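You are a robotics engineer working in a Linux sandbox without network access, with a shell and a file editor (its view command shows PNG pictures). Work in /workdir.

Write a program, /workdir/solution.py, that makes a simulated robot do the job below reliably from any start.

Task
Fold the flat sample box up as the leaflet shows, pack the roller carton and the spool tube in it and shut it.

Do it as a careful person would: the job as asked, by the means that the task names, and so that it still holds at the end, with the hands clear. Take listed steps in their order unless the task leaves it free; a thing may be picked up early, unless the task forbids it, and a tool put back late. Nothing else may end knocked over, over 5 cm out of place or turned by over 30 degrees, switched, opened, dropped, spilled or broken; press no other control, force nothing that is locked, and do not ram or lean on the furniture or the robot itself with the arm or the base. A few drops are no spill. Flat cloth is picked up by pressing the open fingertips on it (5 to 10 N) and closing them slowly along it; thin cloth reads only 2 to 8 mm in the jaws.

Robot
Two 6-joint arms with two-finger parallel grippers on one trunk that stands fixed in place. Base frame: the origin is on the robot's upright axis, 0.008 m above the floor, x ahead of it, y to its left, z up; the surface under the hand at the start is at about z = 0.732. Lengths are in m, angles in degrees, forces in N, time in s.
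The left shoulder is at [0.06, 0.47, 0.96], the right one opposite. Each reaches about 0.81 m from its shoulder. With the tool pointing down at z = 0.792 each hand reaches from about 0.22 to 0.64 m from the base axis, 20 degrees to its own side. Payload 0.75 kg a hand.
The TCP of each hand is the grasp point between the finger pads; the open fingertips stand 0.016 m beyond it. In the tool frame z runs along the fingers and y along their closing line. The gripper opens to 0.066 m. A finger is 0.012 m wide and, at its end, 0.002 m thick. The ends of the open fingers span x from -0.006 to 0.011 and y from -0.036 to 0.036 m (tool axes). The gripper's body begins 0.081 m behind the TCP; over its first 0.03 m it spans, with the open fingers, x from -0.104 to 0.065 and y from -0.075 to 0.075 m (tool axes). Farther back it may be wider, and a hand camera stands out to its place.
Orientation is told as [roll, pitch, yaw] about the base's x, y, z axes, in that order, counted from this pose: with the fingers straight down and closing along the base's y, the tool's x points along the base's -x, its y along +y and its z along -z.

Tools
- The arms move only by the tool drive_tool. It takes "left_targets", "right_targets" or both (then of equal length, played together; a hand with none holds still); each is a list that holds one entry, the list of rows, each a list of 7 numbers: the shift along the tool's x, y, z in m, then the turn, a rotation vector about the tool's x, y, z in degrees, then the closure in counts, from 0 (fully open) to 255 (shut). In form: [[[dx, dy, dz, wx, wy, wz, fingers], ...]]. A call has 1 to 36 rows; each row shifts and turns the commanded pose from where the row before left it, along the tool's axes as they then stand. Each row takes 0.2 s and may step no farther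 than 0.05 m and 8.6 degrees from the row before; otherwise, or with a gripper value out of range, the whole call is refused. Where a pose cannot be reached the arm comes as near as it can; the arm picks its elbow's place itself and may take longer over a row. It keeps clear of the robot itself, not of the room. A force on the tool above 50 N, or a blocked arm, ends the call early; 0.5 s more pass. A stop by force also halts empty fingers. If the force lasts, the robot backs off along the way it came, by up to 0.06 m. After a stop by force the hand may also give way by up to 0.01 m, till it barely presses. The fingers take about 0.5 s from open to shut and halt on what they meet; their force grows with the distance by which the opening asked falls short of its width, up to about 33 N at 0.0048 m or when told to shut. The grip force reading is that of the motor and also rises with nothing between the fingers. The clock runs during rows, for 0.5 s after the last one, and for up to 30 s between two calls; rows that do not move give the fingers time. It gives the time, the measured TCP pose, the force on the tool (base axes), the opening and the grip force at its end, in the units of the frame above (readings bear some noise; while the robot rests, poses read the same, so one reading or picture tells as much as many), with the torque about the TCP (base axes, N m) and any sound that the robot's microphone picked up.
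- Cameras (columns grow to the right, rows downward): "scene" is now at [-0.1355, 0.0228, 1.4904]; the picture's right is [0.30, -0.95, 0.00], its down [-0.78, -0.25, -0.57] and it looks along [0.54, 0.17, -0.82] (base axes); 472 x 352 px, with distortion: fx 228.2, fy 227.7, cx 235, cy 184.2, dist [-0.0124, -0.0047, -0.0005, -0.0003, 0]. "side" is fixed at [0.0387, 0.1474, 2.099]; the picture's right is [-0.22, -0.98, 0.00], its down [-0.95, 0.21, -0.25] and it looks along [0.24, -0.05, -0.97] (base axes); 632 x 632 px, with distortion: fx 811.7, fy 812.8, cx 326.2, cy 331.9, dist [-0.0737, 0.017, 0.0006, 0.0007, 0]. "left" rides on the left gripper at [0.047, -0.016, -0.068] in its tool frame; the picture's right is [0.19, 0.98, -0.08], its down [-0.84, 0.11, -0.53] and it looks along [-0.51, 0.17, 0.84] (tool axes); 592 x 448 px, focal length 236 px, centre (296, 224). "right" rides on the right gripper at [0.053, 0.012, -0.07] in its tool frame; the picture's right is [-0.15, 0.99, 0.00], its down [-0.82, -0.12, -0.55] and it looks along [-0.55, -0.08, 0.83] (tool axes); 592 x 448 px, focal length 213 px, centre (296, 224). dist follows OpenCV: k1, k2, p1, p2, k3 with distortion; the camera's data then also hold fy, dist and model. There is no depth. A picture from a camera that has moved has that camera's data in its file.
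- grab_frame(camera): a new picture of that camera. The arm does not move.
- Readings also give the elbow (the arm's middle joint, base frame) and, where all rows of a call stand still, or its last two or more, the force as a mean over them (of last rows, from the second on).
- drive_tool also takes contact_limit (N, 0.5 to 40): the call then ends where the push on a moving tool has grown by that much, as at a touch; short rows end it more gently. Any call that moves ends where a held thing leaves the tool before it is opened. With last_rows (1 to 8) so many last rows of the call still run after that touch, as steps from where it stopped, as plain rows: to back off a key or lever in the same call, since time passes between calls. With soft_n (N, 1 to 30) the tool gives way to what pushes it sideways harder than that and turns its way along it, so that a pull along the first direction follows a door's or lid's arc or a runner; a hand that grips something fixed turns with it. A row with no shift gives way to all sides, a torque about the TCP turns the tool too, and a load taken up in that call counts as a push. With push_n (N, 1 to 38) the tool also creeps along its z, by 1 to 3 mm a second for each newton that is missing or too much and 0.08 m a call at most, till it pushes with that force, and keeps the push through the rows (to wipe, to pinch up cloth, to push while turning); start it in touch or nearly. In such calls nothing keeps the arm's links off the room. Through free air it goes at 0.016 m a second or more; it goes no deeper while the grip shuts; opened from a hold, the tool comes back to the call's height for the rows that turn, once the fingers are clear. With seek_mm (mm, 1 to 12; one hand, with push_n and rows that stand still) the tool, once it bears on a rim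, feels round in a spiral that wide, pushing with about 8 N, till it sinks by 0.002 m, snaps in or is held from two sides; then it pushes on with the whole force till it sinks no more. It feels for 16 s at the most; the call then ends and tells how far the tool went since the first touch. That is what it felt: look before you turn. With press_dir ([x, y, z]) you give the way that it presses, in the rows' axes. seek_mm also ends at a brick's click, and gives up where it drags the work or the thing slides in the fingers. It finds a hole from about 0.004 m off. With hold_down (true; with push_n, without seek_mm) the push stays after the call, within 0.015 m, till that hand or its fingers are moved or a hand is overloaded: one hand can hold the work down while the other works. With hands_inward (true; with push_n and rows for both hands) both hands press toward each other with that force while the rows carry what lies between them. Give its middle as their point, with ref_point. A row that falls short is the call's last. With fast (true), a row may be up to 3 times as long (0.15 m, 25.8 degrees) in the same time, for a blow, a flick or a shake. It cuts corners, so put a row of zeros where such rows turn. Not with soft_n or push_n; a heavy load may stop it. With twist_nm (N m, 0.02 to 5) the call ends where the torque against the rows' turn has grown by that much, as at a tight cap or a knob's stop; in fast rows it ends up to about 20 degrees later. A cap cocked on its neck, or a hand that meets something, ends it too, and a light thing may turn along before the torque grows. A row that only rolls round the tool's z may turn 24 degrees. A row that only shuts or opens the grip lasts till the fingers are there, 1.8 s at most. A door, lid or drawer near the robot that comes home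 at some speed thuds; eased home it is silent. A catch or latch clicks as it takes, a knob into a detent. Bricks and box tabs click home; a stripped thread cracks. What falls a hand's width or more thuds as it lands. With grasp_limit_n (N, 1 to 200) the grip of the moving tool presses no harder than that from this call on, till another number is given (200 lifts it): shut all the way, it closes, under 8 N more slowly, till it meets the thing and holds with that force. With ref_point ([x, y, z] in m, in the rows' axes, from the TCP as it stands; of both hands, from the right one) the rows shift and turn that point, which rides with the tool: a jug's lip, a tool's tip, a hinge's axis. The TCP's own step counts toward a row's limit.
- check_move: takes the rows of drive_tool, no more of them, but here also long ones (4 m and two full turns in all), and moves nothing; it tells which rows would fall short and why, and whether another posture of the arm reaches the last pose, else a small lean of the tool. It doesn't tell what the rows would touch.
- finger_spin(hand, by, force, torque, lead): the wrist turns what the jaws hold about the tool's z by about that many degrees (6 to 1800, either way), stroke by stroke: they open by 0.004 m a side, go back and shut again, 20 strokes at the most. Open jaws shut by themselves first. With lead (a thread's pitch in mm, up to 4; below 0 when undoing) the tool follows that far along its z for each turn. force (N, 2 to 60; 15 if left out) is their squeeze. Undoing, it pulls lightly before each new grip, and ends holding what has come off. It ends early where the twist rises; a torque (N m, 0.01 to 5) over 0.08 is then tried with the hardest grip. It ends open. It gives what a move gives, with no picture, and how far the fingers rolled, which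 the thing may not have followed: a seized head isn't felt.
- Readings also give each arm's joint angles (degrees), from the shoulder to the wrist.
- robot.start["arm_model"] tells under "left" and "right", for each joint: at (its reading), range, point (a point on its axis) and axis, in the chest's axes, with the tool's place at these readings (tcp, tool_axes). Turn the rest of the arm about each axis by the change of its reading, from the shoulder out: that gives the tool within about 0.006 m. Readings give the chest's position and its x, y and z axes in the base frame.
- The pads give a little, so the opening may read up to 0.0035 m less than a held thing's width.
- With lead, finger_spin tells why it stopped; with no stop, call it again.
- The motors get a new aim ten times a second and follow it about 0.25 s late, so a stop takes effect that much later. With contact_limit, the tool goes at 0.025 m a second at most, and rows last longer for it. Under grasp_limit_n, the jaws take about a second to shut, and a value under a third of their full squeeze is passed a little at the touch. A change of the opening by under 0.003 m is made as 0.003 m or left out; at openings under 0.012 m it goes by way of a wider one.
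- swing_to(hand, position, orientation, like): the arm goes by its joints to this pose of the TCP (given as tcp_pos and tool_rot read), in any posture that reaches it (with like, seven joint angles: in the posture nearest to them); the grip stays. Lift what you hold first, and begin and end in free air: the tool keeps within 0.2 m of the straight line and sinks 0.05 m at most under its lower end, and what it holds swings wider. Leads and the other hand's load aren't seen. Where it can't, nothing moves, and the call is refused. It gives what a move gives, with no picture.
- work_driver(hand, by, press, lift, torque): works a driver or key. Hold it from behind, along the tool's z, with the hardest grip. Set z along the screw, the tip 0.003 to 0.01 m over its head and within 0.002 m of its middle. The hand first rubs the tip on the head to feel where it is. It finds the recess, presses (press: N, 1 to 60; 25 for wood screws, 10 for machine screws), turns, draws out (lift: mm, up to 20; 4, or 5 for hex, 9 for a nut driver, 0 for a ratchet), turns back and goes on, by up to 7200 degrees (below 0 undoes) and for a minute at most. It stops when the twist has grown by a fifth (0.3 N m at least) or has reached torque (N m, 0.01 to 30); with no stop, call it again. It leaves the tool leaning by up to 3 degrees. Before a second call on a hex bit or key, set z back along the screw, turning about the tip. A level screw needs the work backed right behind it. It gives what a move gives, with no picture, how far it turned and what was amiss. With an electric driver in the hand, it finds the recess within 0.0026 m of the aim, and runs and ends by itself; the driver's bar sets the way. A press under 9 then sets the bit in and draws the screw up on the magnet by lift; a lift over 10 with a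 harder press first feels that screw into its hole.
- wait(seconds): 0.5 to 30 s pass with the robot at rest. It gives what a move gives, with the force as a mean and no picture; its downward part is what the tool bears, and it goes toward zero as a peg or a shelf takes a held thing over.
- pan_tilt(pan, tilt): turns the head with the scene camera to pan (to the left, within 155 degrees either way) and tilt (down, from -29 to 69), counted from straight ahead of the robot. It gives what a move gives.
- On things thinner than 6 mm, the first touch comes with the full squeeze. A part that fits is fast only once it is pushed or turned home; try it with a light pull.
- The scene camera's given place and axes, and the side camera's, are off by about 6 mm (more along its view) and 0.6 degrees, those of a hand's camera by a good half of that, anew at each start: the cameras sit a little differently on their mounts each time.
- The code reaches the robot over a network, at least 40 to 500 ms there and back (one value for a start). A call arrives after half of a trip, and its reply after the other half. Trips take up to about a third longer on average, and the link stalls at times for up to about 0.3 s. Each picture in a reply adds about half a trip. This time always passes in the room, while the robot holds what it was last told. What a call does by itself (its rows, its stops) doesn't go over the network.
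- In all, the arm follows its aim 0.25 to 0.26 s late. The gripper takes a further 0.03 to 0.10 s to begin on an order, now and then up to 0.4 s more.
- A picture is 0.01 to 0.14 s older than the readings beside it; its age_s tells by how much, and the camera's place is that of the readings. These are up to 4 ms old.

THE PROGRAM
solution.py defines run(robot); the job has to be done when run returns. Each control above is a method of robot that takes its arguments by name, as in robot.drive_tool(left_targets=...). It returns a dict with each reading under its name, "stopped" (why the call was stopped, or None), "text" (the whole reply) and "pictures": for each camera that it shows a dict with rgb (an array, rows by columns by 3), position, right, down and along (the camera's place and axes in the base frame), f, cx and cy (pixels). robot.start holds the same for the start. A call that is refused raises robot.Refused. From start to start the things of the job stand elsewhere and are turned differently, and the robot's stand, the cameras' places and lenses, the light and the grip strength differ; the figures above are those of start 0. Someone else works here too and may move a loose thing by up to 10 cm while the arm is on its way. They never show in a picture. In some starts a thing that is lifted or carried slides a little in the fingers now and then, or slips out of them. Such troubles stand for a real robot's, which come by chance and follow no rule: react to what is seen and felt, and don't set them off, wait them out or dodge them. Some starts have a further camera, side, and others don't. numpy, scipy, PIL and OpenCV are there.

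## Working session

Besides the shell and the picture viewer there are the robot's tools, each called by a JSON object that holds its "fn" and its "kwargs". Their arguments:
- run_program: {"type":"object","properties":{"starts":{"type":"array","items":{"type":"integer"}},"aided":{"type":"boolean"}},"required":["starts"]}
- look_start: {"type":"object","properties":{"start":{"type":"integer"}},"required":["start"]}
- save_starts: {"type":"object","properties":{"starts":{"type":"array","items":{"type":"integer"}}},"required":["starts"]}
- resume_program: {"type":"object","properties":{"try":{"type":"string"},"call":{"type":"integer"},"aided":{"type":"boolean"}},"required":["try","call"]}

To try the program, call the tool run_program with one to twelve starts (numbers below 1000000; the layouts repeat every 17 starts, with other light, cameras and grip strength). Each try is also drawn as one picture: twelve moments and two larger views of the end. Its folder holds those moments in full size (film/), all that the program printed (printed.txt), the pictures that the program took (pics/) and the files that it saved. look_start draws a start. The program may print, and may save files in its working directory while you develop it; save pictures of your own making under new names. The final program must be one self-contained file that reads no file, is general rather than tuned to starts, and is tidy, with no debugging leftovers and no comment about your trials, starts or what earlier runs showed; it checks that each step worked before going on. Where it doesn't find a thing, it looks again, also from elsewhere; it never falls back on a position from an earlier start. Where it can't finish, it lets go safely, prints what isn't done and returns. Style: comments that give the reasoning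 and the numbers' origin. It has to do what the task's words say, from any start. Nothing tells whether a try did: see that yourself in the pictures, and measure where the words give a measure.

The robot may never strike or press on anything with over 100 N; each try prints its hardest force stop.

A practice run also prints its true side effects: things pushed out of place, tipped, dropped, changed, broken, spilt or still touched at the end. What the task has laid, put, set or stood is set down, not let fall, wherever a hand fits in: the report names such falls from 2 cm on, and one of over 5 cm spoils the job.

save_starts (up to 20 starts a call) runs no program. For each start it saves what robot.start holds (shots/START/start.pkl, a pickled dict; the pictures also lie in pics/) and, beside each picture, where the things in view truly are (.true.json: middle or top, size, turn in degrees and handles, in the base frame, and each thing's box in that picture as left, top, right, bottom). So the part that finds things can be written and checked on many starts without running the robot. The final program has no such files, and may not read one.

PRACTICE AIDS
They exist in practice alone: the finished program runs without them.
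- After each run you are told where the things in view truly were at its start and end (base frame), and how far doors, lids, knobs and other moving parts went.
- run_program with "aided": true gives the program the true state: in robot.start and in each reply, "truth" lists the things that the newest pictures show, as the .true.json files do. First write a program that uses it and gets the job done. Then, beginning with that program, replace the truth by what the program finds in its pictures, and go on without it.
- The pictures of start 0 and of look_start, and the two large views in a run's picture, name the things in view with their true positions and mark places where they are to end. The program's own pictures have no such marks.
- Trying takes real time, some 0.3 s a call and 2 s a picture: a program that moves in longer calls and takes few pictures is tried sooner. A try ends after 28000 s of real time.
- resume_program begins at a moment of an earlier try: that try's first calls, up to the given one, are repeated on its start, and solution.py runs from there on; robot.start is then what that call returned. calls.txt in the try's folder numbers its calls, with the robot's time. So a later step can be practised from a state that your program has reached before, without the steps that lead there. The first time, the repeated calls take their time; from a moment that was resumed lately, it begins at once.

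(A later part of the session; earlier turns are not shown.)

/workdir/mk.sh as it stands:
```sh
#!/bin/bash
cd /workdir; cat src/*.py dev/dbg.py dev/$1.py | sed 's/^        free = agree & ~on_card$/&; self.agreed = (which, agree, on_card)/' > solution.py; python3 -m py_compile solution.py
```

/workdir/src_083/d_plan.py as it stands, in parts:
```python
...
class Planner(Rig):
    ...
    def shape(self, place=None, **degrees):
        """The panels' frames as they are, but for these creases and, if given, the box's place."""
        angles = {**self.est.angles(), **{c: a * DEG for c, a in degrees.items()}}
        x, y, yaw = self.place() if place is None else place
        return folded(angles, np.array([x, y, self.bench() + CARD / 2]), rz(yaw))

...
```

```bash
cd /workdir && sed -n 1,260p src/f_fold.py
```

```text
# ---------------------------------------------------------------- folding

SIDES = ((1, "+"), (-1, "-"))
FLIPS = (1, -1)          # the two ways round in which a hand can take the same hold
KEEPS = 0.58             # the share of a bend that a crease keeps, when it is held for some seconds
# How far ahead the box lies: the far side is in reach only when the box is near, and the hand
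# clears the robot's deck at the near side only when the box is far.
NEAR, MIDWAY, FAR = 0.32, 0.355, 0.385
OVERBEND = 130           # degrees, so that a side stays at about 75
EAR_BEND = 145           # an ear must stay near square, or its lower corner catches on the wall
WING_BEND = 126          # so that a wing stays at about 73


def press(newtons):
    return (0, 0, -newtons)


def carried(pose, here, there):
    """The pose of a hand that goes with the box from one place to another."""
    turn = rz(there[2] - here[2])
    return Pose([*there[:2], 0] + turn @ (pose.tip - [*here[:2], 0]), turn @ pose.axes, pose.opening, turn @ pose.push)


class Folder(Surveyor):
    """The leaflet's steps. Each goes by the crease angles as last seen, so it can be tried again."""

    def __init__(self, robot):
        super().__init__(robot)
        self.aside, self.slips, self.misses, self.overbent = 0.0, 0, 0, []
        self.packed_at = None

    def require(self, **least):
        for crease, degrees in least.items():
            if self.est.angle(crease) < degrees:
                raise Stuck(f"the {crease} stays at {self.est.angle(crease):.0f} degrees")

    def rolled(self):
        return self.est.angle("top") + self.est.angle("inner")

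    def raised_sides(self):
        """Those that are steep enough for a finger to get under them."""
        return [side for side in ("side+", "side-") if self.est.angle(side) > 27]

    def station(self, x, yaw=0):
        """Where the box is worked on: between the shoulders, this far ahead."""
        return np.array([x, self.aside, yaw * DEG])

    def choose_station(self):
        """Square before the robot, or as little aside as keeps the blank 20 mm off the leaflet."""
        def room(aside):
            return min(from_upright(self.obstacles["leaflet"],
                                    placed(EDGE_POINT, (FAR, aside, 0), self.bench())).min(), 0.02)
        self.aside = max(np.arange(-8, 9) * 0.005, key=lambda aside: room(aside) - abs(aside) / 4)

    def pinch(self, hand, pose):
        self.move(0.05, rest=4, grasp_limit_n=HARD, **{hand: [pose, pose.but(opening=SHUT)]})
        if not 0.8 * MM < self.est.opening[hand] < CARD + 3 * MM:
            raise Stuck("the fingers have missed the card")

    def slide(self, hand, place):
        """Takes the box, which this hand has by a side, to (x, y, yaw). That side is lifted a
        little, as the soft arm would trail far behind if it pressed the card on the bench."""
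        here, pose = self.place(), self.aim(hand).but()
        if not np.allclose(place, here):
            way = [carried(pose, here, at).but(2 * MM * EZ) for at in np.linspace(here, place, 5)]
            self.move(0.06, rest=1, **{hand: way + [carried(pose, here, place)]})
            self.est.x[self.est.at["place"]] = place + self.lag(hand) * [1, 1, 0]
            self.est.loosen_box(2.5 + np.linalg.norm(self.lag(hand)[:2]) / MM)

    def tipped(self, pose, y, degrees, place=None):
        """The pose of a hand that goes with the box as that tips about a line across it at y (mm)."""
        R, t = self.shape(place)["bottom"]
        turn, pivot = rot(degrees * DEG * R[:, 0]), t + y * MM * R[:, 1]
        return Pose(pivot + turn @ (pose.tip - pivot), turn @ pose.axes, pose.opening)

    def bring(self, place, slack=1.0):
        """Fetches the box to (x, y, yaw) by a side, as nearly as there is room for."""
        for wider in (1, 2, 3):
            if (abs(wrap(place - self.place())) < max(slack, wider) * np.array([0.008, 0.011, 3 * DEG])).all():
                return
            for hand in HANDS:
                if self.aim(hand).push.any():
                    self.withdraw(hand, 0.07)
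            angles = {side: self.est.angle(side) for side in self.raised_sides()}
            try:
                hand, _, goal = self.take_side(angles, HANDS, place)
            except Cramped:
                return
            self.slide(hand, goal)
            self.withdraw(hand, opening=0.04)
            for side, angle in angles.items():
                self.est.expect(side, angle, 3)
            self.inspect(hand)

    def best_place(self, x, options, path_of, touched, dislike=None, trouble=0.0, **holds):
        """Where, near the station x, a step has the most room, and so has a hand that holds the
        box at the pose given for it. The box may stay where it is if that adds less risk than
        the trouble of moving it."""
        here, least = self.place(), 1e9

        def ease(place, start=self.station(x)):
            nonlocal least
            self.est.x[self.est.at["place"]] = place
            card = card_points(self.est.frames())
            gaps = [from_upright(planes, card).min() for planes in self.obstacles.values()]
            gaps.append(0.035 - self.off_bench(card[CARD_PANEL == 0]).max())
            cost = 3 * np.linalg.norm((place - start) * [1, 1, 0.25]) + np.exp(-np.array(gaps) / (6 * MM)).sum()
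            cost += sum(self.risk(hand, [(carried(pose, here, place), self.est.frames())], NAMES)
                        for hand, pose in holds.items())
            cost += self.safest(options, path_of, touched, (), dislike, least + trouble + 0.01 - cost)[1]
            least = min(least, cost)
            return -cost
        steps = np.array([0.012, 0.012, 4 * DEG])
        place, best = climb(ease, self.station(x), steps, 1)
        if best < -1:
            # Between the deck and the leaflet, the best place may lie beyond worse ones.
            around = self.station(x) + np.array(
                list(itertools.product((-4, -2, 0, 2), (-2.5, 0, 2.5), (-2.5, 0, 2.5)))) * steps
            place, best = climb(ease, max([place, *around], key=ease), steps, 1)
        return here if ease(here, here) > best - trouble else place

    def arrange(self, what, x, options, path_of, touched, dislike=None):
        """Chooses a way of doing a step, after moving the box if that is worth it."""
        options = list(options)
        if self.raised_sides() and self.safest(options, path_of, touched, (), dislike, 0.5)[0] is None:
            self.bring(self.best_place(x, options, path_of, touched, dislike, trouble=0.4))
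        return self.choose(what, options, path_of, touched, (), dislike)

    def bear_down(self, hand, pose, newtons):
        self.move(0.05, **{hand: [pose.but(5 * MM * EZ)]
                           + [pose.but(push=press(k * newtons)) for k in (0, 0.3, 0.6, 1)]})

    def lever(self, x, sides):
        """One stroke at a side that lies too flat for a finger to get under it. One finger pins
        the bottom 12 mm from the crease, the other squeezes the side's cut edge, and the hand
        tilts inward, so no net force shoves the light blank."""
        def span(side):
            return (12 + 48 * math.cos(self.est.angle(side) * DEG)) * MM

        def pose(side, flip, along, lean, tilt, width, height=0, inset=12):
            _, at, out, _ = PANELS[side]
            hinge = np.cross(out, EZ)
            axes = rot(tilt * DEG * hinge) @ rot(lean * DEG * out) @ aimed(-EZ, flip * out)
            height += 1.5 + 5 * abs(math.sin(lean * DEG))
            return on_panel(self.est.frames()["bottom"], at / MM - inset * out + along * hinge + height * EZ,
                            axes, width, -flip)

        def path(_, top, side, *hold):
            return [(pose(side, *hold, tilt, OPEN if tilt < 0 else span(side) - 2 * MM),
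                     self.shape(**{side: self.est.angle(side) + max(tilt, 0)})) for tilt in (-3, top / 2, top)]

        def dislike(hand, top, side, flip, along, lean):
            return ((40 - top) / 20 + abs(along) / 500 + abs(lean) / (40 if self.est.angle(side) < 8 else 200)
                    + 0.2 * (hand != self.busy))
        # Tilted by over 40 degrees, the sharp fingertip would dig into the card.
        hand, top, *hold = self.arrange(
            "lever up a side", x,
            itertools.product(HANDS, (40, 32), sides, FLIPS, (-50, -25, 0, 25, 50), (0, -10, 10, -20, 20)),
            path, ("bottom", *sides), dislike)
        angle, width = self.est.angle(hold[0]), span(hold[0])
        self.take_turn(hand)
        self.travel(hand, pose(*hold, -3.5, OPEN, 18 + 48 * math.sin(angle * DEG), 14))
        self.look(hand)
        # The pinning finger slides while the jaws close, so it presses hard only after that.
        self.bear_down(hand, pose(*hold, -3.5, OPEN, 0, 14), 10)
        self.move(0.05, rest=2, **{hand: pose(*hold, -3.5, width + MM, 0, 13).but(push=press(10))})
        self.move(0.05, rest=3, **{hand: [pose(*hold, -2, width + MM, 0, 13).but(push=press(n)) for n in (25, 40)]})
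        # The edge is lifted by friction, so a stiff crease needs a hard squeeze, and the pin must
        # stand that, short of the 50 N at which the robot stops. Hence the force readings on the way.
        grip, pin = ((15, 33), (21, 39), (26, 42), (19, 42), (30, 43))[self.slips % 5]

        def stroke(tilt, newtons):
            return pose(*hold, tilt, width - (1.5 + 0.1 * tilt) * MM).but(opening=width - 16 * MM, push=press(newtons))
        asked = 40 + (31 - np.clip(self.force[hand][2], 14, 33)) / 0.7
        self.move(0.05, grasp_limit_n=15, **{hand: [stroke(tilt, asked) for tilt in [-2.5] * 7 + [0, 4]]})
        for share, tilts in ((0.6, (6, 8)), (1, (11, 14)), (1, (17, 20))):
            asked += np.clip(pin - np.linalg.norm(self.force[hand]), -8, 8)
            self.move(0.05, grasp_limit_n=15 + share * (grip - 15), **{hand: [stroke(tilt, asked) for tilt in tilts]})
        # From here on the press adds to the squeeze, and would pull the pin along.
        self.move(0.05, rest=12, grasp_limit_n=0.7 * grip,
                  **{hand: [stroke(tilt, asked - tilt + (45 - pin) / 0.7) for tilt in range(24, top + 1, 4)]})
        # If the jaws have closed as far as they were told, they have slipped off the flat side.
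        reached = angle + (14 if angle < 15 and self.est.opening[hand] < width - 13 * MM else top - 5)
        self.move(0.05, **{hand: stroke(20, 14)})
        # The jaws are quicker than the arm, and would drag the blank if the pin were still on it.
        self.move(0.05, grasp_limit_n=HARD,
                  **{hand: [pose(*hold, 15, width - 4 * MM, 4)] * 3 + [pose(*hold, 15, OPEN, 6)]})
        self.withdraw(hand)
        self.est.expect(hold[0], max(KEEPS * reached, angle), 8)
        # From the robot, the far side has the same outline at 10 as at 45 degrees; from here it has not.
        self.est.loosen_box(6)
        self.make_out([self.view("scene"), self.view(hand)])
        self.inspect(hand, 0)
        self.slips += self.est.angle(hold[0]) < angle + 5

    def on_side(self, side, flip, along, lean, angle=90, opening=SHUT, place=None):
        """A pinch deep down a side; once the back is up, at its rim, above what may lie in the box."""
        _, at, out, _ = PANELS[side]
        height = 38 if self.est.angle("back") > 25 else 16
        return on_panel(self.shape(place, **{side: angle})[side], at / MM + height * out + along * EY,
                        rz(lean * DEG) @ aimed(-out, flip * EZ), opening)

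    def take_side(self, sides, hands, goal, bend=90, partners=(), places=(-40, -20, 0, 20, 40), tip=(0, 0), **later):
        """Squeezes a half-raised side upright between the fingers, in a way that leaves room to
        bend it on, to slide the box to the goal, and to tip it or to set later crease angles there. Gives
        the hand, its pose for any angle of the side, and how far it can take the box."""
        def astride(side, *hold):
            outward = 0.024 * math.cos(self.est.angle(side) * DEG)
            return pose(side, *hold, 90, 0.024 + 1.8 * outward).but(
                self.est.box_pose()[1] @ PANELS[side][2] * outward - 0.6 * outward * EZ)

        def path(_, share, side, *hold):
            there = here + share * miss
            stops = [(here, 90), (here, bend), ((here + there) / 2, 90), (there, 90)]
            return ([(astride(side, *hold), self.shape())]
                    + [(pose(side, *hold, angle, CARD, at), self.shape(at, **{side: angle})) for at, angle in stops]
                    + [(self.tipped(pose(side, *hold, 90, CARD, there), *tip, there),
                        self.shape(there, **{side: 90}, **later))])

        def dislike(hand, share, side, flip, along, lean):
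            return 1.5 * (1 - share) + abs(along) / 300 + abs(lean) / 300 + 0.2 * (hand != self.busy)
        pose, here, miss = self.on_side, self.place(), wrap(goal - self.place())
        hand, share, *hold = self.choose(
            "take a side",
            itertools.product(hands, (1, 0.6, 0.3), sides, FLIPS, places, (0, -10, 10, -20, 20, -30, 30, -45, 45)),
            path, ("bottom", *sides), partners, dislike)
        self.take_turn(hand)
        self.travel(hand, astride(*hold).but((self.bench() + 0.073 - pose(*hold).tip[2]) * EZ))
        self.look(hand)
        self.move(0.05, **{hand: astride(*hold)})
        self.move(0.025, rest=3, **{hand: pose(*hold, 90)})
        self.est.expect(hold[0], 88, 6)
        if not 0.8 * MM < self.est.opening[hand] < 13 * MM:
            raise Stuck("the fingers have missed a side")
        return hand, functools.partial(pose, *hold), here + share * miss

    def raise_side(self, to_do):
        """Levers up a side, whichever has more room, until it can be pinched and overbent. The
        first is done where the blank lies; from then on it is a handle to move the blank by."""
        for _ in range(12):
            low = [side for side in ("side+", "side-") if self.est.angle(side) < (45 if side in self.overbent else 62)]
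            if len(low) < to_do:
                return
            side = max(low, key=lambda side: (side not in self.overbent, self.est.angle(side)))
            x, next_x = (NEAR, FAR) if side == "side+" else (FAR, NEAR)
            if side not in self.raised_sides():
                self.lever(x, low if max(map(self.est.angle, low)) < 8 else [side])
                continue
            hand, pose, goal = self.take_side([side], HANDS, self.station(next_x if len(low) > 1 else MIDWAY), OVERBEND)
            self.move(0.05, **{hand: [pose(110), pose(OVERBEND)]})
            self.call("wait", seconds=7)
            self.overbent.append(side)
            self.move(0.05, **{hand: [pose(110), pose(90)]})
            self.slide(hand, goal)
            self.est.expect(side, KEEPS * OVERBEND, 8)
            self.withdraw(hand, opening=0.045)
            self.inspect(hand)
        raise Stuck("a side does not stay up")
```

```bash
cd /workdir && cat runs/084_start606137/calls.txt | sed -n 1,90p | tr '\n' ';'; ls runs/084_start606137/pics | grep png | tr '\n' ' '; cat o.sh m.sh l.sh; cat dry.py | head -60
```

```text
1 2.7 s swing_to;2 4.1 s swing_to;3 5.2 s pan_tilt;4 6.8 s wait;5 6.8 s grab_frame;6 15.7 s drive_tool;7 15.8 s grab_frame;8 16.0 s grab_frame;9 19.6 s drive_tool;10 19.8 s grab_frame;11 19.9 s grab_frame;12 24.3 s drive_tool;13 24.4 s grab_frame;14 24.6 s grab_frame;15 30.6 s drive_tool;16 30.7 s grab_frame;17 30.9 s grab_frame;18 42.7 s drive_tool;19 42.8 s grab_frame;20 46.3 s drive_tool;21 46.4 s grab_frame;22 49.4 s drive_tool;23 53.4 s drive_tool;24 55.2 s drive_tool;25 60.0 s drive_tool;26 61.6 s drive_tool;27 63.8 s drive_tool;28 67.8 s drive_tool;29 67.9 s grab_frame;30 73.6 s drive_tool;31 73.6 s grab_frame;32 77.5 s drive_tool;33 77.6 s grab_frame;34 81.6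 s drive_tool;35 85.6 s drive_tool;36 87.2 s drive_tool;37 90.4 s drive_tool;38 91.9 s drive_tool;39 94.1 s drive_tool;40 98.0 s drive_tool;41 98.0 s grab_frame;42 100.4 s drive_tool;43 100.5 s grab_frame;44 100.8 s grab_frame;45 104.2 s drive_tool;46 104.3 s grab_frame;47 104.4 s grab_frame;48 106.8 s drive_tool;49 106.9 s grab_frame;50 107.1 s grab_frame;51 111.6 s drive_tool;52 111.7 s grab_frame;53 111.8 s grab_frame;54 120.2 s drive_tool;55 121.2 s drive_tool;56 121.3 s grab_frame;57 121.4 s grab_frame;58 126.8 s drive_tool;59 133.1 s drive_tool;60 133.2 s grab_frame;61 133.5 s grab_frame;62 139.2 s drive_tool;63 139.3 s grab_frame;64 139.4 s grab_frame;65 147.7 s drive_tool;66 149.3 s drive_tool;67 149.4 s grab_frame;68 149.6 s grab_frame;69 156.7 s drive_tool;70 159.5 s drive_tool;71 159.6 s grab_frame;72 159.8 s grab_frame;73 161.8 s drive_tool;74 163.0 s drive_tool;75 164.6 s drive_tool;76 167.0 s drive_tool;77 168.0 s drive_tool;78 169.0 s drive_tool;79 169.9 s drive_tool;80 173.9 s drive_tool;81 175.3 s drive_tool;82 177.2 s drive_tool;83 179.4 s drive_tool;84 179.5 s grab_frame;85 179.7 s grab_frame;86 186.8 s drive_tool;87 186.9 s grab_frame;88 187.0 s grab_frame;89 191.9 s drive_tool;90 192.0 s grab_frame;000_left.png 000_right.png 000_scene.png 000_side.png 006_scene.png 009_left.png 010_scene.png 012_left.png 013_scene.png 015_left.png 016_scene.png 019_scene.png 020_scene.png 023_left.png 025_left.png 037_scene.png 040_left.png 042_left.png 053_scene.png 055_right.png 056_scene.png 058_right.png 059_scene.png 061_right.png 062_scene.png 064_right.png 065_scene.png 069_right.png 070_scene.png 074_left.png 075_scene.png 077_left.png 078_scene.png 082_left.png 083_scene.png 087_right.png 088_scene.png 102_scene.png 103_right.png 105_right.png 106_scene.png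 108_right.png 109_scene.png 111_right.png 112_scene.png 117_right.png 118_scene.png 120_right.png 121_scene.png 123_right.png 124_scene.png 129_right.png 130_scene.png 132_right.png 133_scene.png 135_right.png 136_scene.png 141_right.png 142_scene.png 144_right.png 145_scene.png 147_right.png 148_scene.png 153_right.png 154_scene.png 156_right.png 157_scene.png 159_right.png 160_scene.png 165_right.png 166_scene.png 168_right.png 169_scene.png 171_right.png 172_scene.png d=$(ls -d /workdir/runs/${1:-}* | tail -1); echo $d; grep -v "^   fit" $d/out.txt | sed -E 's/ F\[[^]]*\]//' | cut -c1-${2:-130}
n() { /workdir/l.sh "$@" | grep -v "^   fit" | cut -c1-230; }; n "$@"
#!/bin/bash
# l.sh from to [run]: only the lines in this range
cd /workdir; python3 - "$@" <<'Q'
import sys,glob,re
a=sys.argv[1:]; lo,hi=int(a[0]),int(a[1])
d=sorted(glob.glob('runs/'+(a[2] if len(a)>2 else '*')))[-1]; n=0
for l in open(d+'/out.txt'):
    l=l.rstrip(); m=re.match(r'(\d+) (dr|sw|wa) t\d+',l)
    if m: n=int(m[1])
    if lo<=n<=hi:
        l=re.sub(r' (dr) t\d+','',l); l=re.sub(r'([bF])\[(.*?)\]',lambda m:m[1]+'['+' '.join('%.0f'%float(x) for x in m[2].split())+']',l)
        print(l[:200])
Q
"""dry.py start... : kinematic dry run; things are found in the start's own scene picture, creases go as expected"""
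import sys,glob,pickle,time,traceback
src=''.join(open(f).read() for f in sorted(glob.glob('/workdir/src/*.py')))
open('/workdir/v/dry_src.py','w').write(src); exec(compile(src,'/workdir/v/dry_src.py','exec'))
from util import truth
V='-v' in sys.argv
class Fake:
    class Refused(Exception): pass
    def __init__(s,i):
        s.start=pickle.load(open('/workdir/shots/%d/start.pkl'%i,'rb')); s.r={k:v for k,v in s.start.items() if k not in('pictures','truth')}; s.r['stopped']=None; s.r['heard']='click'; s.n=0; s.t=0; s.width=CARD
    def reply(s): s.n+=1; s.t+=.8; return dict(s.r)
    def swing_to(s,hand,position,orientation,like): s.r[hand+'_tcp_pos']=position; s.r[hand+'_tool_rot']=orientation; return s.reply()
    def wait(s,seconds): s.t+=seconds; return s.reply()
    def pan_tilt(s,**k): return s.reply()
    def drive_tool(s,**k):
        assert len({len(k[h+'_targets'][0]) for h in HANDS if h+'_targets' in k})==1
        for h in HANDS:
            if h+'_targets' not in k: continue
            p=np.array(s.r[h+'_tcp_pos']); R=Rotation.from_euler('xyz',s.r[h+'_tool_rot'],degrees=True).as_matrix()@DOWN
            for row in k[h+'_targets'][0]:
                if np.linalg.norm(row[:3])>.05 or np.linalg.norm(row[3:6])>8.6: raise s.Refused('row %.3f %.1f'%(np.linalg.norm(row[:3]),np.linalg.norm(row[3:6])))
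                p=p+R@row[:3]; R=R@rot(np.array(row[3:6])*DEG)
            s.t+=.2*len(k[h+'_targets'][0])
            s.r[h+'_tcp_pos']=p.tolist(); s.r[h+'_tool_rot']=Rotation.from_matrix(R@DOWN).as_euler('xyz',degrees=True).tolist()
            s.r[h+'_gripper_width']=max(OPEN*(1-row[6]/255),.05 if getattr(s,'lev',0) and row[6]<250 else s.width)
        return s.reply()
class Dry(Job):
    pics=0
    def choose_station(s):
        import os
        Job.choose_station(s)
        if 'ST' in os.environ: s.aside=eval(os.environ['ST'])
    def lag(s,h): return 0*Job.lag(s,h)
    def slide(s,hand,place):
        if V: print('  ',s.k,'slide',hand,(place/[MM,MM,DEG]).round())
        s.slides+=' %d'%s.k; Job.slide(s,hand,place)
    slides=''
    def view(s,c): s.pics+=1
    def look(s,*c,doubt=0): s.pics+=len(c)
    def try_fit(s,v,least=0): return 1
    def make_out(s,v): return True
    def match_silhouettes(s,*a): pass
    def find_item(s,n,v): return True
    def calibrate(s,hand,ways):
        s.take_turn(hand)
        for way in ways:
            middle,axes=s.est.box_pose(); s.go_and_view(hand,middle+axes[:,1]*(.04 if hand=='left' else -.07),*way); s.pics+=1
    def lever(s,*a):
        s.robot.lev=True
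        try: return Job.lever(s,*a)
        finally: s.robot.lev=False
    def roll_front(s):
        s.robot.width=0.009
        try: Job.roll_front(s)
        finally: s.robot.width=CARD
    def carry(s,name,*a):
        s.robot.width=ITEMS[name][1]
        try: Job.carry(s,name,*a)
        finally: s.robot.width=CARD
    def survey(s):
```

```bash
cd /workdir && python3 - <<'Q'
import cv2, numpy as np
d='runs/084_start606137/pics/'
n=['006_scene','009_left','055_right','069_right','074_left','087_right','102_scene','103_right','105_right','108_right','111_right','112_scene']
ims=[]
for k in n:
    im=cv2.imread(d+k+'.png')
    if 'scene' not in k: im=im[::-1,::-1]
    im=cv2.resize(im,(480,360)); cv2.putText(im,k,(4,18),0,.6,(0,255,255),2); ims.append(im)
cv2.imwrite('v/f606137.png',np.vstack([np.hstack(ims[i:i+4]) for i in (0,4,8)]))
Q
./mk.sh full
```

```text
(no output)
```

View /workdir/v/f606137.png

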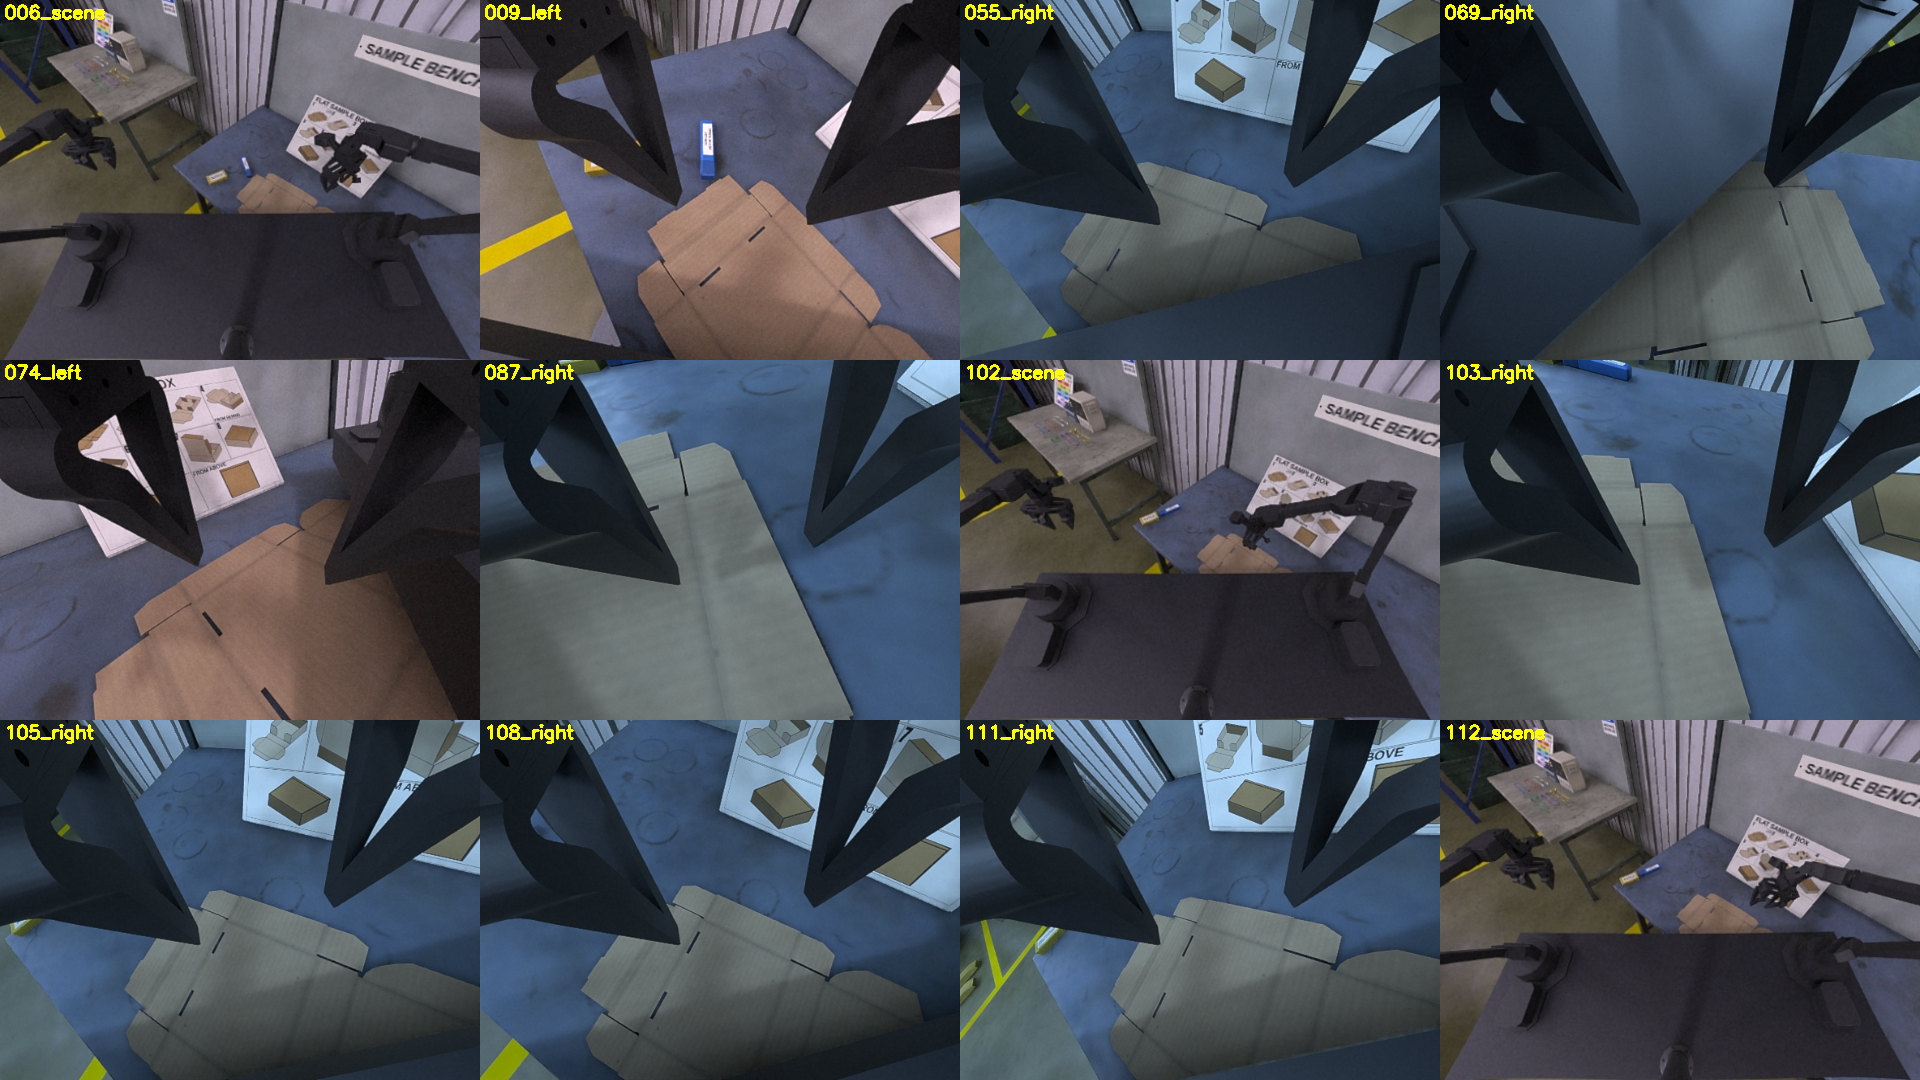

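```bash
cd /workdir && python3 - <<'Q'
import cv2, numpy as np
d='runs/084_start606137/pics/'
def w(name,x,y,flip=True):
    im=cv2.imread(d+name+'.png')[...,::-1].astype(float)
    if flip: im=im[::-1,::-1]
    H,W=im.shape[:2]; x=int(x*W/480); y=int(y*H/360)
    c=im[y-3:y+4,x-3:x+4].mean((0,1)); return c.round(), round((c[0]-c[2])/(c[0]+c[2]+12),3)
print('right card',w('105_right',260,240),'bench',w('105_right',300,150),'leaflet',w('105_right',260,50))
print('left card',w('009_left',280,280),'bench',w('009_left',280,130))
print('scene card',w('006_scene',270,195,False),'bench',w('006_scene',255,145,False))
Q
ls shots | wc -l; ls runs | awk -F_ '{print $1}' | uniq -c | tail -15; du -sh runs; df -h /workdir | tail -1; grep -n "def card_points" -A12 src/a_geom.py; grep -n "CARD_PANEL" src/*.py | head
```

```text
right card (array([104., 112., 110.]), np.float64(-0.028)) bench (array([ 60.,  83., 114.]), np.float64(-0.291)) leaflet (array([158., 193., 225.]), np.float64(-0.171))
left card (array([134., 104.,  90.]), np.float64(0.183)) bench (array([ 84.,  89., 115.]), np.float64(-0.147))
scene card (array([125., 103.,  91.]), np.float64(0.147)) bench (array([ 76.,  80., 103.]), np.float64(-0.141))
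30
      1 070
      1 071
      1 072
      1 073
      1 074
     12 075
      1 076
     12 077
      6 078
      1 079
      1 080
      1 081
     12 082
     12 083
     12 084
4.9G	runs
/dev/vda        252G  6.6G   75G   9% /
src/d_plan.py:53:CARD_PANEL = np.repeat(range(len(NAMES)), [len(CARD_POINTS[name]) for name in NAMES])
src/d_plan.py:107:        gaps[:4, np.isin(CARD_PANEL, [i for i, name in enumerate(NAMES) if name in touched])] = np.inf
src/f_fold.py:108:            gaps.append(0.035 - self.off_bench(card[CARD_PANEL == 0]).max())
```

```bash
cd /workdir && sed -n 1,435p src/g_pack.py
```

```text
# ---------------------------------------------------------------- packing and shutting

OVER_WALLS = 0.064       # the lift that clears the 51 mm walls, with the loaded arm's sag


def other_item(name):
    return next(item for item in ITEMS if item != name)


def outside(frames, panel, x, y):
    """A point (mm, as on the flat blank) of a panel's outer face, and the way out from it."""
    R, t = frames[panel]
    return t + R @ [x * MM, y * MM, -CARD / 2], -R[:, 2]


def spanning(first, second, flip, roll):
    """The pose with one fingertip on each of two faces. The fingers point as far down as they
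    can, and are then rolled about the line between their tips."""
    closing = unit(second[0] - first[0])
    along = rot(roll * DEG * closing) @ unit(closing * closing[2] - EZ)
    # A finger's end is 10 mm wide, so one corner touches before its middle does.
    a, b = (p + n * 5 * MM * abs(n @ np.cross(closing, along)) for p, n in (first, second))
    closing = unit(b - a)
    axes = aimed(along - closing * (along @ closing), flip * closing)
    return Pose((a + b) / 2 - 3.4 * MM * axes[:, 0], axes, np.linalg.norm(b - a))


class Job(Folder):
    """Packs the folded box and shuts it, and runs the steps in their order."""

    def grips(self, hand, name):
        return abs(self.est.opening[hand] - ITEMS[name][1]) < 0.007

    def carry(self, name, goals, costs, height, lift, offsets=(0,)):
        """Takes an item across its width and sets it down at the best of these places. Taken at
        an offset (mm) from its middle, it turns in the fingers till one end drags."""
        width = ITEMS[name][1]

        def pose(flip, lean, tilt, along, spare, place, level, opening=None):
            opening = opening or min(width + spare * MM, OPEN)
            above = 6 + 5 * abs(math.sin(lean * DEG)) + opening / MM / 3 * abs(math.sin(tilt * DEG))
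            return on_panel((rz(place[2]), np.array([*place[:2], level])), (along, 0, above),
                            rx(tilt * DEG) @ ry(lean * DEG) @ aimed(-EZ, flip * EY), opening)

        def path(hand, grip, goal):
            """At full stretch the shoulder's motor cannot lift. So the item is drawn in as it
            rises, which takes 0.023 off that load with each cm."""
            place, level = self.items[name]
            first = pose(*grip, place, level)
            load = abs(weight_torques(hand, inverse(hand, first.tip, first.axes))[1])
            drawn = place + unit((SHOULDER[hand] - first.tip) * [1, 1, 0]) * max(load - 1.67, 0) / 2.3
            # The last half of the way is broadside on, so that an item that falls cannot bridge two walls.
            shift, across = planned + wrap(goal - planned) - drawn, rz(goal[2])[:, 1]
            broadside = shift @ across * across
            way = [drawn + k * broadside + min(2 * k, 1) * (shift - broadside) for k in np.linspace(0, 1, 5)]
            return [first, pose(*grip, drawn, level + 0.025), *(pose(*grip, at, self.bench() + lift) for at in way),
                    pose(*grip, goal, height, width + 0.01)]

        def awkward(grip):
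            """The plainer a grip the better, and no fingertip is to come down on the other item."""
            _, lean, tilt, along, spare = grip
            span = placed(np.linspace((along * MM, -0.5, 0), (along * MM, 0.5, 0), 9)
                          * [1, width + (spare + 8) * MM, 1], *self.items[name])
            gap = clearance(self.corners(other_item(name)), span)
            return abs(lean) / 200 + abs(tilt) / 12 + abs(along) / 50 + (24 - spare) / 20 + math.exp(-gap / (2 * MM))

        def taking(hand, grip):
            """The jaws need room both open and shut, or they could take a wall with the item."""
            poses = [(pose(*grip, *self.items[name], opening), frames) for opening in (None, width)]
            return self.risk(hand, poses, (name, "bottom"), (), 4) + awkward(grip)
        for _ in range(4):
            if self.roll[name]:
                raise Cramped("the " + name + " stands on edge")
            frames, planned = self.est.frames(), self.items[name][0]
            grips = list(itertools.product(FLIPS, (0, -15, 15, -30, 30, -37, 37, -45, 45),
                                           (0, -10, 10), offsets, (24, 13)))
            grips = {h: sorted((taking(h, g), g) for g in grips) for h in HANDS}
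            ways = [(h, g, k, turn) for h in HANDS for cost, g in grips[h][:30] if cost < 2.5
                    for k in range(len(goals)) for turn in (0, math.pi)]
            hand, grip, k, turn = self.choose(
                "carry the " + name, ways,
                lambda h, g, k, turn: [(p, frames) for p in path(h, g, goals[k] + [0, 0, turn])],
                (name, "bottom"), dislike=lambda _, g, k, turn: awkward(g) + costs[k], limit=3.5)
            self.take_turn(hand)
            self.travel(hand, pose(*grip, *self.items[name], OPEN).back(0.09))
            if self.still_there(name, hand, planned) and taking(hand, grip) < 4:
                self.move(0.06, rest=2, **{hand: [pose(*grip, *self.items[name]).but(up * EZ) for up in (0.05, 0.028)]})
                if self.still_there(name, hand, planned):
                    break
        else:
            raise Stuck("the " + name + " is not where it was")
        first, *rest = path(hand, grip, goals[k] + [0, 0, turn])
        self.move(0.04, rest=1, **{hand: [first.but(0.024 * EZ), first]})
        # Light card, so a light grip: 8 N carries it with a wide margin.
        self.move(0.05, rest=8, grasp_limit_n=8, **{hand: first.but(opening=SHUT)})
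        try:
            for leg, speed in ((rest[:2], 0.05), (rest[2:-1], 0.1), (rest[-1:], 0.05)):
                if not self.grips(hand, name):
                    raise Stuck("the " + name + " is not in the fingers")
                self.move(speed, rest=1, go_on=0, **{hand: [p.but(opening=SHUT) for p in leg]})
        finally:
            self.put_item(name, np.array([*self.tip(hand)[:2], goals[k][2]]))
        self.withdraw(hand, lift + 0.01, width + 0.01)

    def still_there(self, name, hand, planned):
        """Looks at an item, and for the other, from above; if it has gone, seeks it. Where one
        of its ends is out of view, its place along itself stays as it was."""
        before, roll, view = self.items[name][0], self.roll[name], self.view(hand)
        self.find_item(other_item(name), view, in_passing=True)
        shown = self.find_item(name, view)
        if not shown:
            self.park(hand)
            self.locate(name)
            return False
        place = self.items[name][0]
        place[2] = planned[2] + wrap(2 * (place[2] - planned[2])) / 2
        along = rz(place[2])[:, 0]
        if shown < 0.8 and abs((place - before) @ along) < 0.025:
            place -= (place - before) @ along * along
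        self.put_item(name, place)
        return bool(roll) == bool(self.roll[name]) and (abs(place - planned) < [0.02, 0.02, 15 * DEG]).all()

    def set_aside(self, name, zone):
        """Puts an item on a free spot of the bench, outside this outline and in easy reach."""
        edge, place = rim(item_corners(name)[[0, 2, 6, 4]], 6, 0)[0], self.items[name][0]
        spots = np.mgrid[0.26:0.7:0.02, -0.1:0.6:0.02, 0:math.pi:30 * DEG].reshape(3, -1).T
        points = np.array([placed(edge, spot, self.bench()) for spot in spots])
        reach = np.linalg.norm(spots[:, :2] - SHOULDER["left"][:2], axis=1)
        room = np.min([clearance(zone, points), clearance(self.corners(other_item(name)), points),
                       -self.off_bench(points).max(1), points[..., 0].min(1) - 0.2, reach - 0.2,
                       [from_upright(self.obstacles["leaflet"], p).min() - 0.04 for p in points]], 0)
        cost = (10 * np.maximum(0.05 - room, 0) + np.linalg.norm(spots[:, :2] - place[:2], axis=1)
                + 3 * np.maximum(reach - 0.54, 0))
        some = np.argsort(cost)[np.r_[:16, 16:256:8]]
        lift = OVER_WALLS if self.locked else 0.032
        self.carry(name, spots[some], 5 * (cost[some] - cost.min()), self.bench(), lift, (0, -22, 22))
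        self.locate(name)

    def fetch(self, name):
        """An item that is only just in reach cannot be taken far; it is first brought nearer."""
        try:
            self.set_aside(name, card_points(self.est.frames()))
        except Cramped:
            self.drag(name)

    def beside(self, name):
        """How far to the left of an item's middle the nearest wall or other item stands."""
        place, level = self.items[name]
        points = np.r_[card_points(self.est.frames()), wires(self.corners(other_item(name)))]
        x, y, z = ((points - [*place[:2], level]) @ rz(place[2])).T
        return min(y[(abs(x) < 0.03) & (abs(z - 0.035) < 0.02)], key=abs, default=np.inf)

    def drag(self, name):
        """An item that cannot be gripped is drawn with one fingertip on its top: out from beside
        a wall, or else nearer. The jaws open meanwhile, so that the other finger keeps the wall
        from coming along. An item on edge is drawn sideways, which lays it down."""
        length, width, _ = ITEMS[name]
        neighbour = self.beside(name)
        hemmed = abs(neighbour) < width / 2 + 0.03           # the room that an open finger needs
        sideways, far = hemmed or self.roll[name], 8 + 0.6 * width / MM if hemmed else 50

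        def pose(hand, flip, lean, end, drawn=0):
            corners, (along, across, _) = self.corners(name), rz(self.items[name][0][2]).T
            point = corners[corners[:, 2] > corners[:, 2].max() - MM].mean(0) + 0.32 * end * length * along
            back = neighbour * across if hemmed else point - SHOULDER[hand]
            back = back @ across * across if sideways else back
            return on_panel((rz(math.atan2(back[1], back[0])), point), (-drawn, 0, 2),
                            ry(-lean * DEG) @ aimed(-EZ, flip * EX), (13 + drawn) * MM, -flip)
        hand, *way = self.choose(
            "reach the " + name, itertools.product(HANDS, FLIPS, (22, 30, 40, 50), (0,) if sideways else (1, -1)),
            lambda *way: [(pose(*way, drawn), self.est.frames()) for drawn in (0, far)], (name,),
            dislike=lambda hand, flip, lean, end: 0.2 * (hand != self.busy) + lean / 100)
        self.take_turn(hand)
        self.travel(hand, pose(hand, *way).back(0.07).but(opening=OPEN))
        if self.still_there(name, hand, self.items[name][0]):
            first = pose(hand, *way)
            self.move(0.05, grasp_limit_n=HARD, **{hand: [first.back(0.04), first]})
            self.move(0.03, push_n=5, press_dir=(-first.axes[2]).tolist(),
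                      **{hand: [first] * 6 + [pose(hand, *way, far)]})
            self.arms[hand].restart(self.est.joints[hand])        # the push has moved the command
            self.withdraw(hand)
            self.locate(name)

    def make_room(self):
        """Moves the items out of the way that the blank will take."""
        self.choose_station()
        # The hand that raises the front needs 60 mm of clear bench before the inner wall's edge.
        needed = np.r_[EDGE_POINT, brick((20, 90), (235,), (0,))]
        zone = np.vstack([placed(EDGE_POINT, self.place(), 0)]
                         + [placed(needed, self.station(x), 0) for x in (NEAR, FAR)])
        for name in [*ITEMS] * 2:
            if clearance(zone, placed(rim(item_corners(name)[[0, 2, 6, 4]], 6, 0)[0], *self.items[name])) < 0.015:
                try:
                    self.set_aside(name, zone)
                except Cramped:
                    self.fetch(name)

    def first_side(self):
        self.calibrate("right", [(0.32, 15, 0), (0.24, 30, 60)])
        for hand, s in (("right", 1), ("left", -1)):
            self.calibrate(hand, [(0.2, 30, 90 * s), (0.21, 45, -30 * s), (0.21, 15, 150 * s)])
        self.raise_side(2)

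    def second_side(self):
        """The blank now lies where the rest is done, so the arms' errors are taken there too."""
        for hand in (self.busy, other(self.busy)):
            s = 1 if hand == "right" else -1
            self.calibrate(hand, [(0.2, 0, -30 * s), (0.2, 15, 90 * s)])
        self.raise_side(1)

    def pack(self, name, y, leeway):
        """Lays an item across the box at y (mm), clear of where the wings and the flap will come
        down. One that has slipped out of the fingers is taken up again, wherever it has fallen."""
        for rounds_left in (3, 2, 1, 0):
            middle, axes = self.est.box_pose()
            goal, laid = np.array([*(middle + y * MM * axes[:, 1])[:2], self.place()[2]]), True
            try:
                self.carry(name, [goal], [0], self.bench() + CARD, OVER_WALLS)
            except Cramped:
                laid = False
                self.fetch(name)
            self.inspect(self.busy, 0)
            if not self.find_item(name, self.view(self.busy)):
                self.locate(name)
            middle, axes = self.est.box_pose()
            corners = (self.corners(name) - middle) @ axes / MM
            inside = (abs(corners - [0, -5, 0]) < [77, 61, 30]).all() and abs(corners[:, 1].mean() - y) < leeway
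            if inside and (laid or not rounds_left):
                self.packed_at = corners[:, 1].mean()
                return
        raise Stuck("the " + name + " does not lie flat in the box")

    def on_wing(self, s, flip, roll, back, lid, wing, squeeze=0):
        """One fingertip on the lid and the other on a wing, near its free edge."""
        frames = self.shape(back=back, lid=lid, **{"wing+": wing, "wing-": wing})
        pose = spanning(outside(frames, "lid", s * (56 - wing / 4), -222),
                        outside(frames, "wing+" if s > 0 else "wing-", s * 111, -222), flip, s * roll)
        return pose.but(push=frames["bottom"][0] @ [-s * squeeze, 0, 0] + 2.5 * frames["lid"][0][:, 2]), frames

    def tuck_wings(self):
        """The wings pass inside the sides only while both are pushed past square, and that has
        to be done while the lid is still steep. The hands' pushes cancel, so the box stays put."""
        goal = self.station(MIDWAY, -18)
        self.bring(goal, 6)
        _, hold, goal = self.take_side(["side-"], ["left"], goal, places=(20,), back=86, lid=36)
        self.slide("left", goal)
        self.move(0.05, left=hold(90).but(push=press(15)))

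        # The wings meet the sides once the lid has leant over by 44 degrees. It is first held nearly
        # that far, which eases its creases: a harder or more level push would shove the light box.
        upright = 90 - 0.4 * max(self.est.angle("lid"), 0)        # a soft lid leaves the back wall behind
        leant, slack = 131 - upright, KEEPS * WING_BEND - 15

        def rise(flip, last_roll):
            back, lid = self.est.angle("back"), self.est.angle("lid")
            stages = np.linspace((back, lid), (upright, leant), 6)
            return [self.on_wing(1, flip, np.interp(b + l, (45, 85, 108), (72, 58, last_roll)), b, l, slack)
                    for b, l in stages]
        # Back wall, lid, wings, and the push on the wings.
        squeeze = [(upright, leant - 1, slack), (upright, leant - 4, 73, 1), (upright, leant - 9, 86, 3),
                   (upright, leant - 9, 101, 5), (upright, leant + 2, 101, 5), (88, 52, 101, 5), (89, 58, 101, 5)]
        touched = ("lid", "wing+", "wing-")
        _, *far = self.choose("raise the lid", itertools.product(["right"], FLIPS, (45, 55, 35)),
                              lambda _, *way: rise(*way) + [self.on_wing(1, *way, 90, 62, 100)], touched,
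                              dislike=lambda _, flip, roll: abs(roll - 50) / 100)
        self.travel("right", rise(*far)[0][0].back(0.025), touched)
        self.look(*HANDS)
        path = [pose for pose, _ in rise(*far)]
        for crease, angle in (("back", upright - 2), ("lid", leant), ("back ear+", 89), ("back ear-", 89)):
            self.est.expect(crease, angle, 6)
        self.move(0.05, rest=20, right=path)
        self.withdraw("left", 0.07, 0.024)
        _, *near = self.choose("reach the near wing", itertools.product(["left"], FLIPS, (5, -5, 15)),
                               lambda _, *way: [self.on_wing(-1, *way, *s) for s in squeeze[::3]],
                               touched, self.on_wing(1, *far, *squeeze[3])[:1])
        self.travel("left", self.on_wing(-1, *near, *squeeze[0])[0].back(0.04), touched)
        self.look(*HANDS, doubt=5)

        def together(*stages):
            self.move(0.03, rest=1, right=[self.on_wing(1, *far, *s)[0] for s in stages],
                      left=[self.on_wing(-1, *near, *s)[0] for s in stages])
        together(*squeeze)
        # Wings that sit on the sides hold the hands up, or else spread and slip out from under them.
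        left, right = (self.lag(hand) @ self.est.box_pose()[1] for hand in HANDS)
        if min(left[2], right[2]) > 0.007 or left[0] - right[0] > 0.016:
            for crease, angle in (("back", 48), ("lid", 30), ("wing+", 40), ("wing-", 40)):
                self.est.expect(crease, angle, 10)
            raise Stuck("a wing sits on a side")
        together((90, 63, 98, 5), (90, 63, 70))
        for crease, angle in (("back", 89), ("wing+", 87), ("wing-", 87), ("back ear+", 90), ("back ear-", 90)):
            self.est.expect(crease, angle, 3)
        # On a smooth bench the sloping lid drives the box forward, by up to 30 mm, and stays higher.
        self.est.x[self.est.at["place"][:2]] += 0.01 * self.est.box_pose()[1][:2, 1]
        self.est.expect("lid", 61, 6)
        self.withdraw("left")

    def on_lid(self, flip, roll, lid, newtons):
        """The second finger comes down on the front wall, so the lid ends flush with that."""
        frames = self.shape(back=90, lid=lid)
        return spanning(outside(frames, "lid", 0, -235), outside(frames, "lid", 0, -268),
                        flip, roll).but(push=press(newtons))

    def tuck_flap(self):
        """One finger lowers the lid while the other holds the flap past square. The right hand
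        takes that push from behind the back wall."""
        def shape(lid, flap):
            return self.shape(back=90, lid=lid, flap=flap)

        def on_flap(flip, roll, lid, flap, squeeze=0, depth=26):
            frames = shape(lid, flap)
            pose = spanning(outside(frames, "lid", 0, -215), outside(frames, "flap", 0, -260.3 - depth), flip, roll)
            return pose.but(push=frames["bottom"][0] @ [0, -squeeze, -3 - 3 * (lid > 70)])

        def behind(flip, roll, newtons=0):
            frames = self.shape(back=90)
            return spanning(outside(frames, "back", -28, -108), outside(frames, "back", 28, -108),
                            flip, roll).but(push=newtons * frames["bottom"][0][:, 1])
        lid = self.est.angle("lid")
        _, *way = self.choose("tuck the flap in", itertools.product(["left"], FLIPS, (0, -15, 15, -30, 30)),
                              lambda _, *way: [(on_flap(*way, *s), shape(*s)) for s in ((lid, 50), (77, 103))], NAMES,
                              [self.aim("right")], lambda _, flip, roll: abs(roll) / 200)
        self.travel("left", on_flap(*way, lid, 50).but(0.04 * EZ))
        self.look("scene", "left", doubt=12)
        self.require(back=72, lid=50)
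        lid = max(self.est.angle("lid") + self.est.angle("back") - 90, 62)
        self.move(0.04, left=[on_flap(*way, lid, 50).but(up * EZ) for up in (0.035, 0)])
        self.withdraw("right")
        _, *prop = self.choose("back the box", itertools.product(["right"], FLIPS, (50, 40, 60)),
                               lambda _, *prop: [(behind(*prop), self.shape(back=90))], NAMES, [self.aim("left")])
        self.travel("right", behind(*prop).back(0.03))
        self.look("scene", *HANDS, doubt=6)
        self.move(0.04, right=behind(*prop))
        stages = [(lid, 80, 4), (lid + 1, 103, 7), (70, 103, 7), (77, 101, 7)]
        self.move(0.03, left=[on_flap(*way, *s) for s in stages], right=[behind(*prop, s[2] + 3) for s in stages])
        self.move(0.03, left=[on_flap(*way, 79, 70, 0, 12), on_flap(*way, 80, 0, 0, 12)], right=behind(*prop, 2))
        self.move(0.03, rest=25, left=[self.on_lid(*way, *s) for s in ((82, 4), (86, 6), (90, 8), (90, 16))],
                  right=[behind(*prop, newtons) for newtons in (2, 2, 3, 7)])
        self.withdraw("right")

    def press_lid(self):
        lid = min(self.est.angle("lid"), 84)
        _, *way = self.choose("press the lid", itertools.product(["left"], FLIPS, (0, -15, 15)),
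                              lambda _, *way: [(self.on_lid(*way, lid, 0), self.shape())], NAMES)
        self.travel("left", self.on_lid(*way, lid, 0).but(0.03 * EZ))
        self.look("left")
        self.move(0.03, rest=25, left=[self.on_lid(*way, *s) for s in ((lid, 4), (90, 8), (90, 20))])

    def shut(self):
        angle = self.est.angle
        for name in ITEMS:
            self.obstacles.pop(name, None)       # they lie below the rim, and go where the box goes
        if angle("back") + angle("lid") < 138:
            # Lying low, the back wall catches under its ears. Nor does a push on a limp lid raise it.
            if angle("back") < 26 or angle("lid") > 30:
                self.bend_wing(1, 65, [{"back": (None, a), "lid": (None, 0)} for a in (88, 75, 65)])
                self.withdraw("left", 0.08)
            if min(angle("wing+"), angle("wing-")) < 40:
                self.fold_wings()
            self.tuck_wings()
        for _ in range(2):
            # Once the lid is down, a flap or a wing that is not inside can only stick out nearly flat.
            if angle("lid") < 76 or angle("flap") < (70 if angle("lid") < 82 else 35):
                self.tuck_flap()
            else:
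                self.press_lid()
            flush = self.lag("left")[2] < 0.004
            self.withdraw("left")
            for crease in CREASES:
                self.est.expect(crease, 89, 6 if hangs_on(crease, "lid") else 1.5)
            self.take_turn("left")
            self.inspect("left", 20, (50, 35, 15))
            if flush and angle("lid") > 86:
                break
        self.require(back=82, lid=80 if flush else 86, flap=35, **{"wing+": 35, "wing-": 35})

    def let_go(self):
        """Sets down an item that is in the fingers, frees both hands and draws them back."""
        for hand in HANDS:
            pose = Pose(*self.est.hand_pose(hand), self.aim(hand).opening)
            if np.linalg.norm(pose.tip - PARKED[hand].tip) < 0.03:
                continue
            if pose.opening == SHUT and any(self.grips(hand, name) and np.linalg.norm(pose.tip[:2] - place[:2]) < 0.02
                                            for name, (place, _) in self.items.items()):
                with contextlib.suppress(Stuck):
                    self.move(0.03, contact_limit=8, **{hand: pose.but((self.bench() + 0.009 - pose.tip[2]) * EZ)})
            with contextlib.suppress(Stuck):
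                self.withdraw(hand, 0.07, min(self.est.opening[hand] + 0.024, OPEN))
            self.swing(hand, self.aim(hand).but(max(self.bench() + 0.16 - self.aim(hand).tip[2], 0.02) * EZ))
            self.swing(hand, PARKED[hand])
        for crease in CREASES:
            if self.est.angle(crease) > 5:
                self.est.expect(crease, self.est.angle(crease), 8)

    def steps(self):
        return [("find the things on the bench", self.survey),
                ("clear the room that the blank needs", self.make_room),
                ("fold up the first side", self.first_side),
                ("fold up the second side", self.second_side),
                ("fold in the back ears", lambda: self.fold_ears("back")),
                ("fold in the front ears", lambda: self.fold_ears("front")),
                ("fold up the front wall", self.raise_front),
                ("roll the front wall over into its slots", self.lock_front),
                ("fold up the back wall", self.raise_back),
                ("fold in the wings and the flap", self.fold_wings),
                ("pack the roller carton", lambda: self.pack("roller carton", -32, 12)),
                ("pack the spool tube", lambda: self.pack("spool tube", 24, 25)),
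                ("shut the lid", self.shut)]

    def attempt(self, step, tries=6):
        """Does a step. After a mishap it lets go, looks at how things stand and tries again.
        Gives the last mishap if the step is still not done."""
        mishap = None
        for _ in range(tries):
            try:
                if mishap and self.bench_edges is not None:
                    self.inspect(self.busy)
                return step()
            except (Stuck, self.robot.Refused) as why:
                mishap = str(why)
                with contextlib.suppress(self.robot.Refused):
                    self.let_go()
        return mishap


def run(robot):
    job = Job(robot)
    steps = job.steps()
    for number, (_, step) in enumerate(steps):
        if mishap := job.attempt(step):
            print(f"Stopped: {mishap}. Not done: {'; '.join(name for name, _ in steps[number:])}.")
            return
    job.let_go()
    print("The box is folded, packed and shut.")
```

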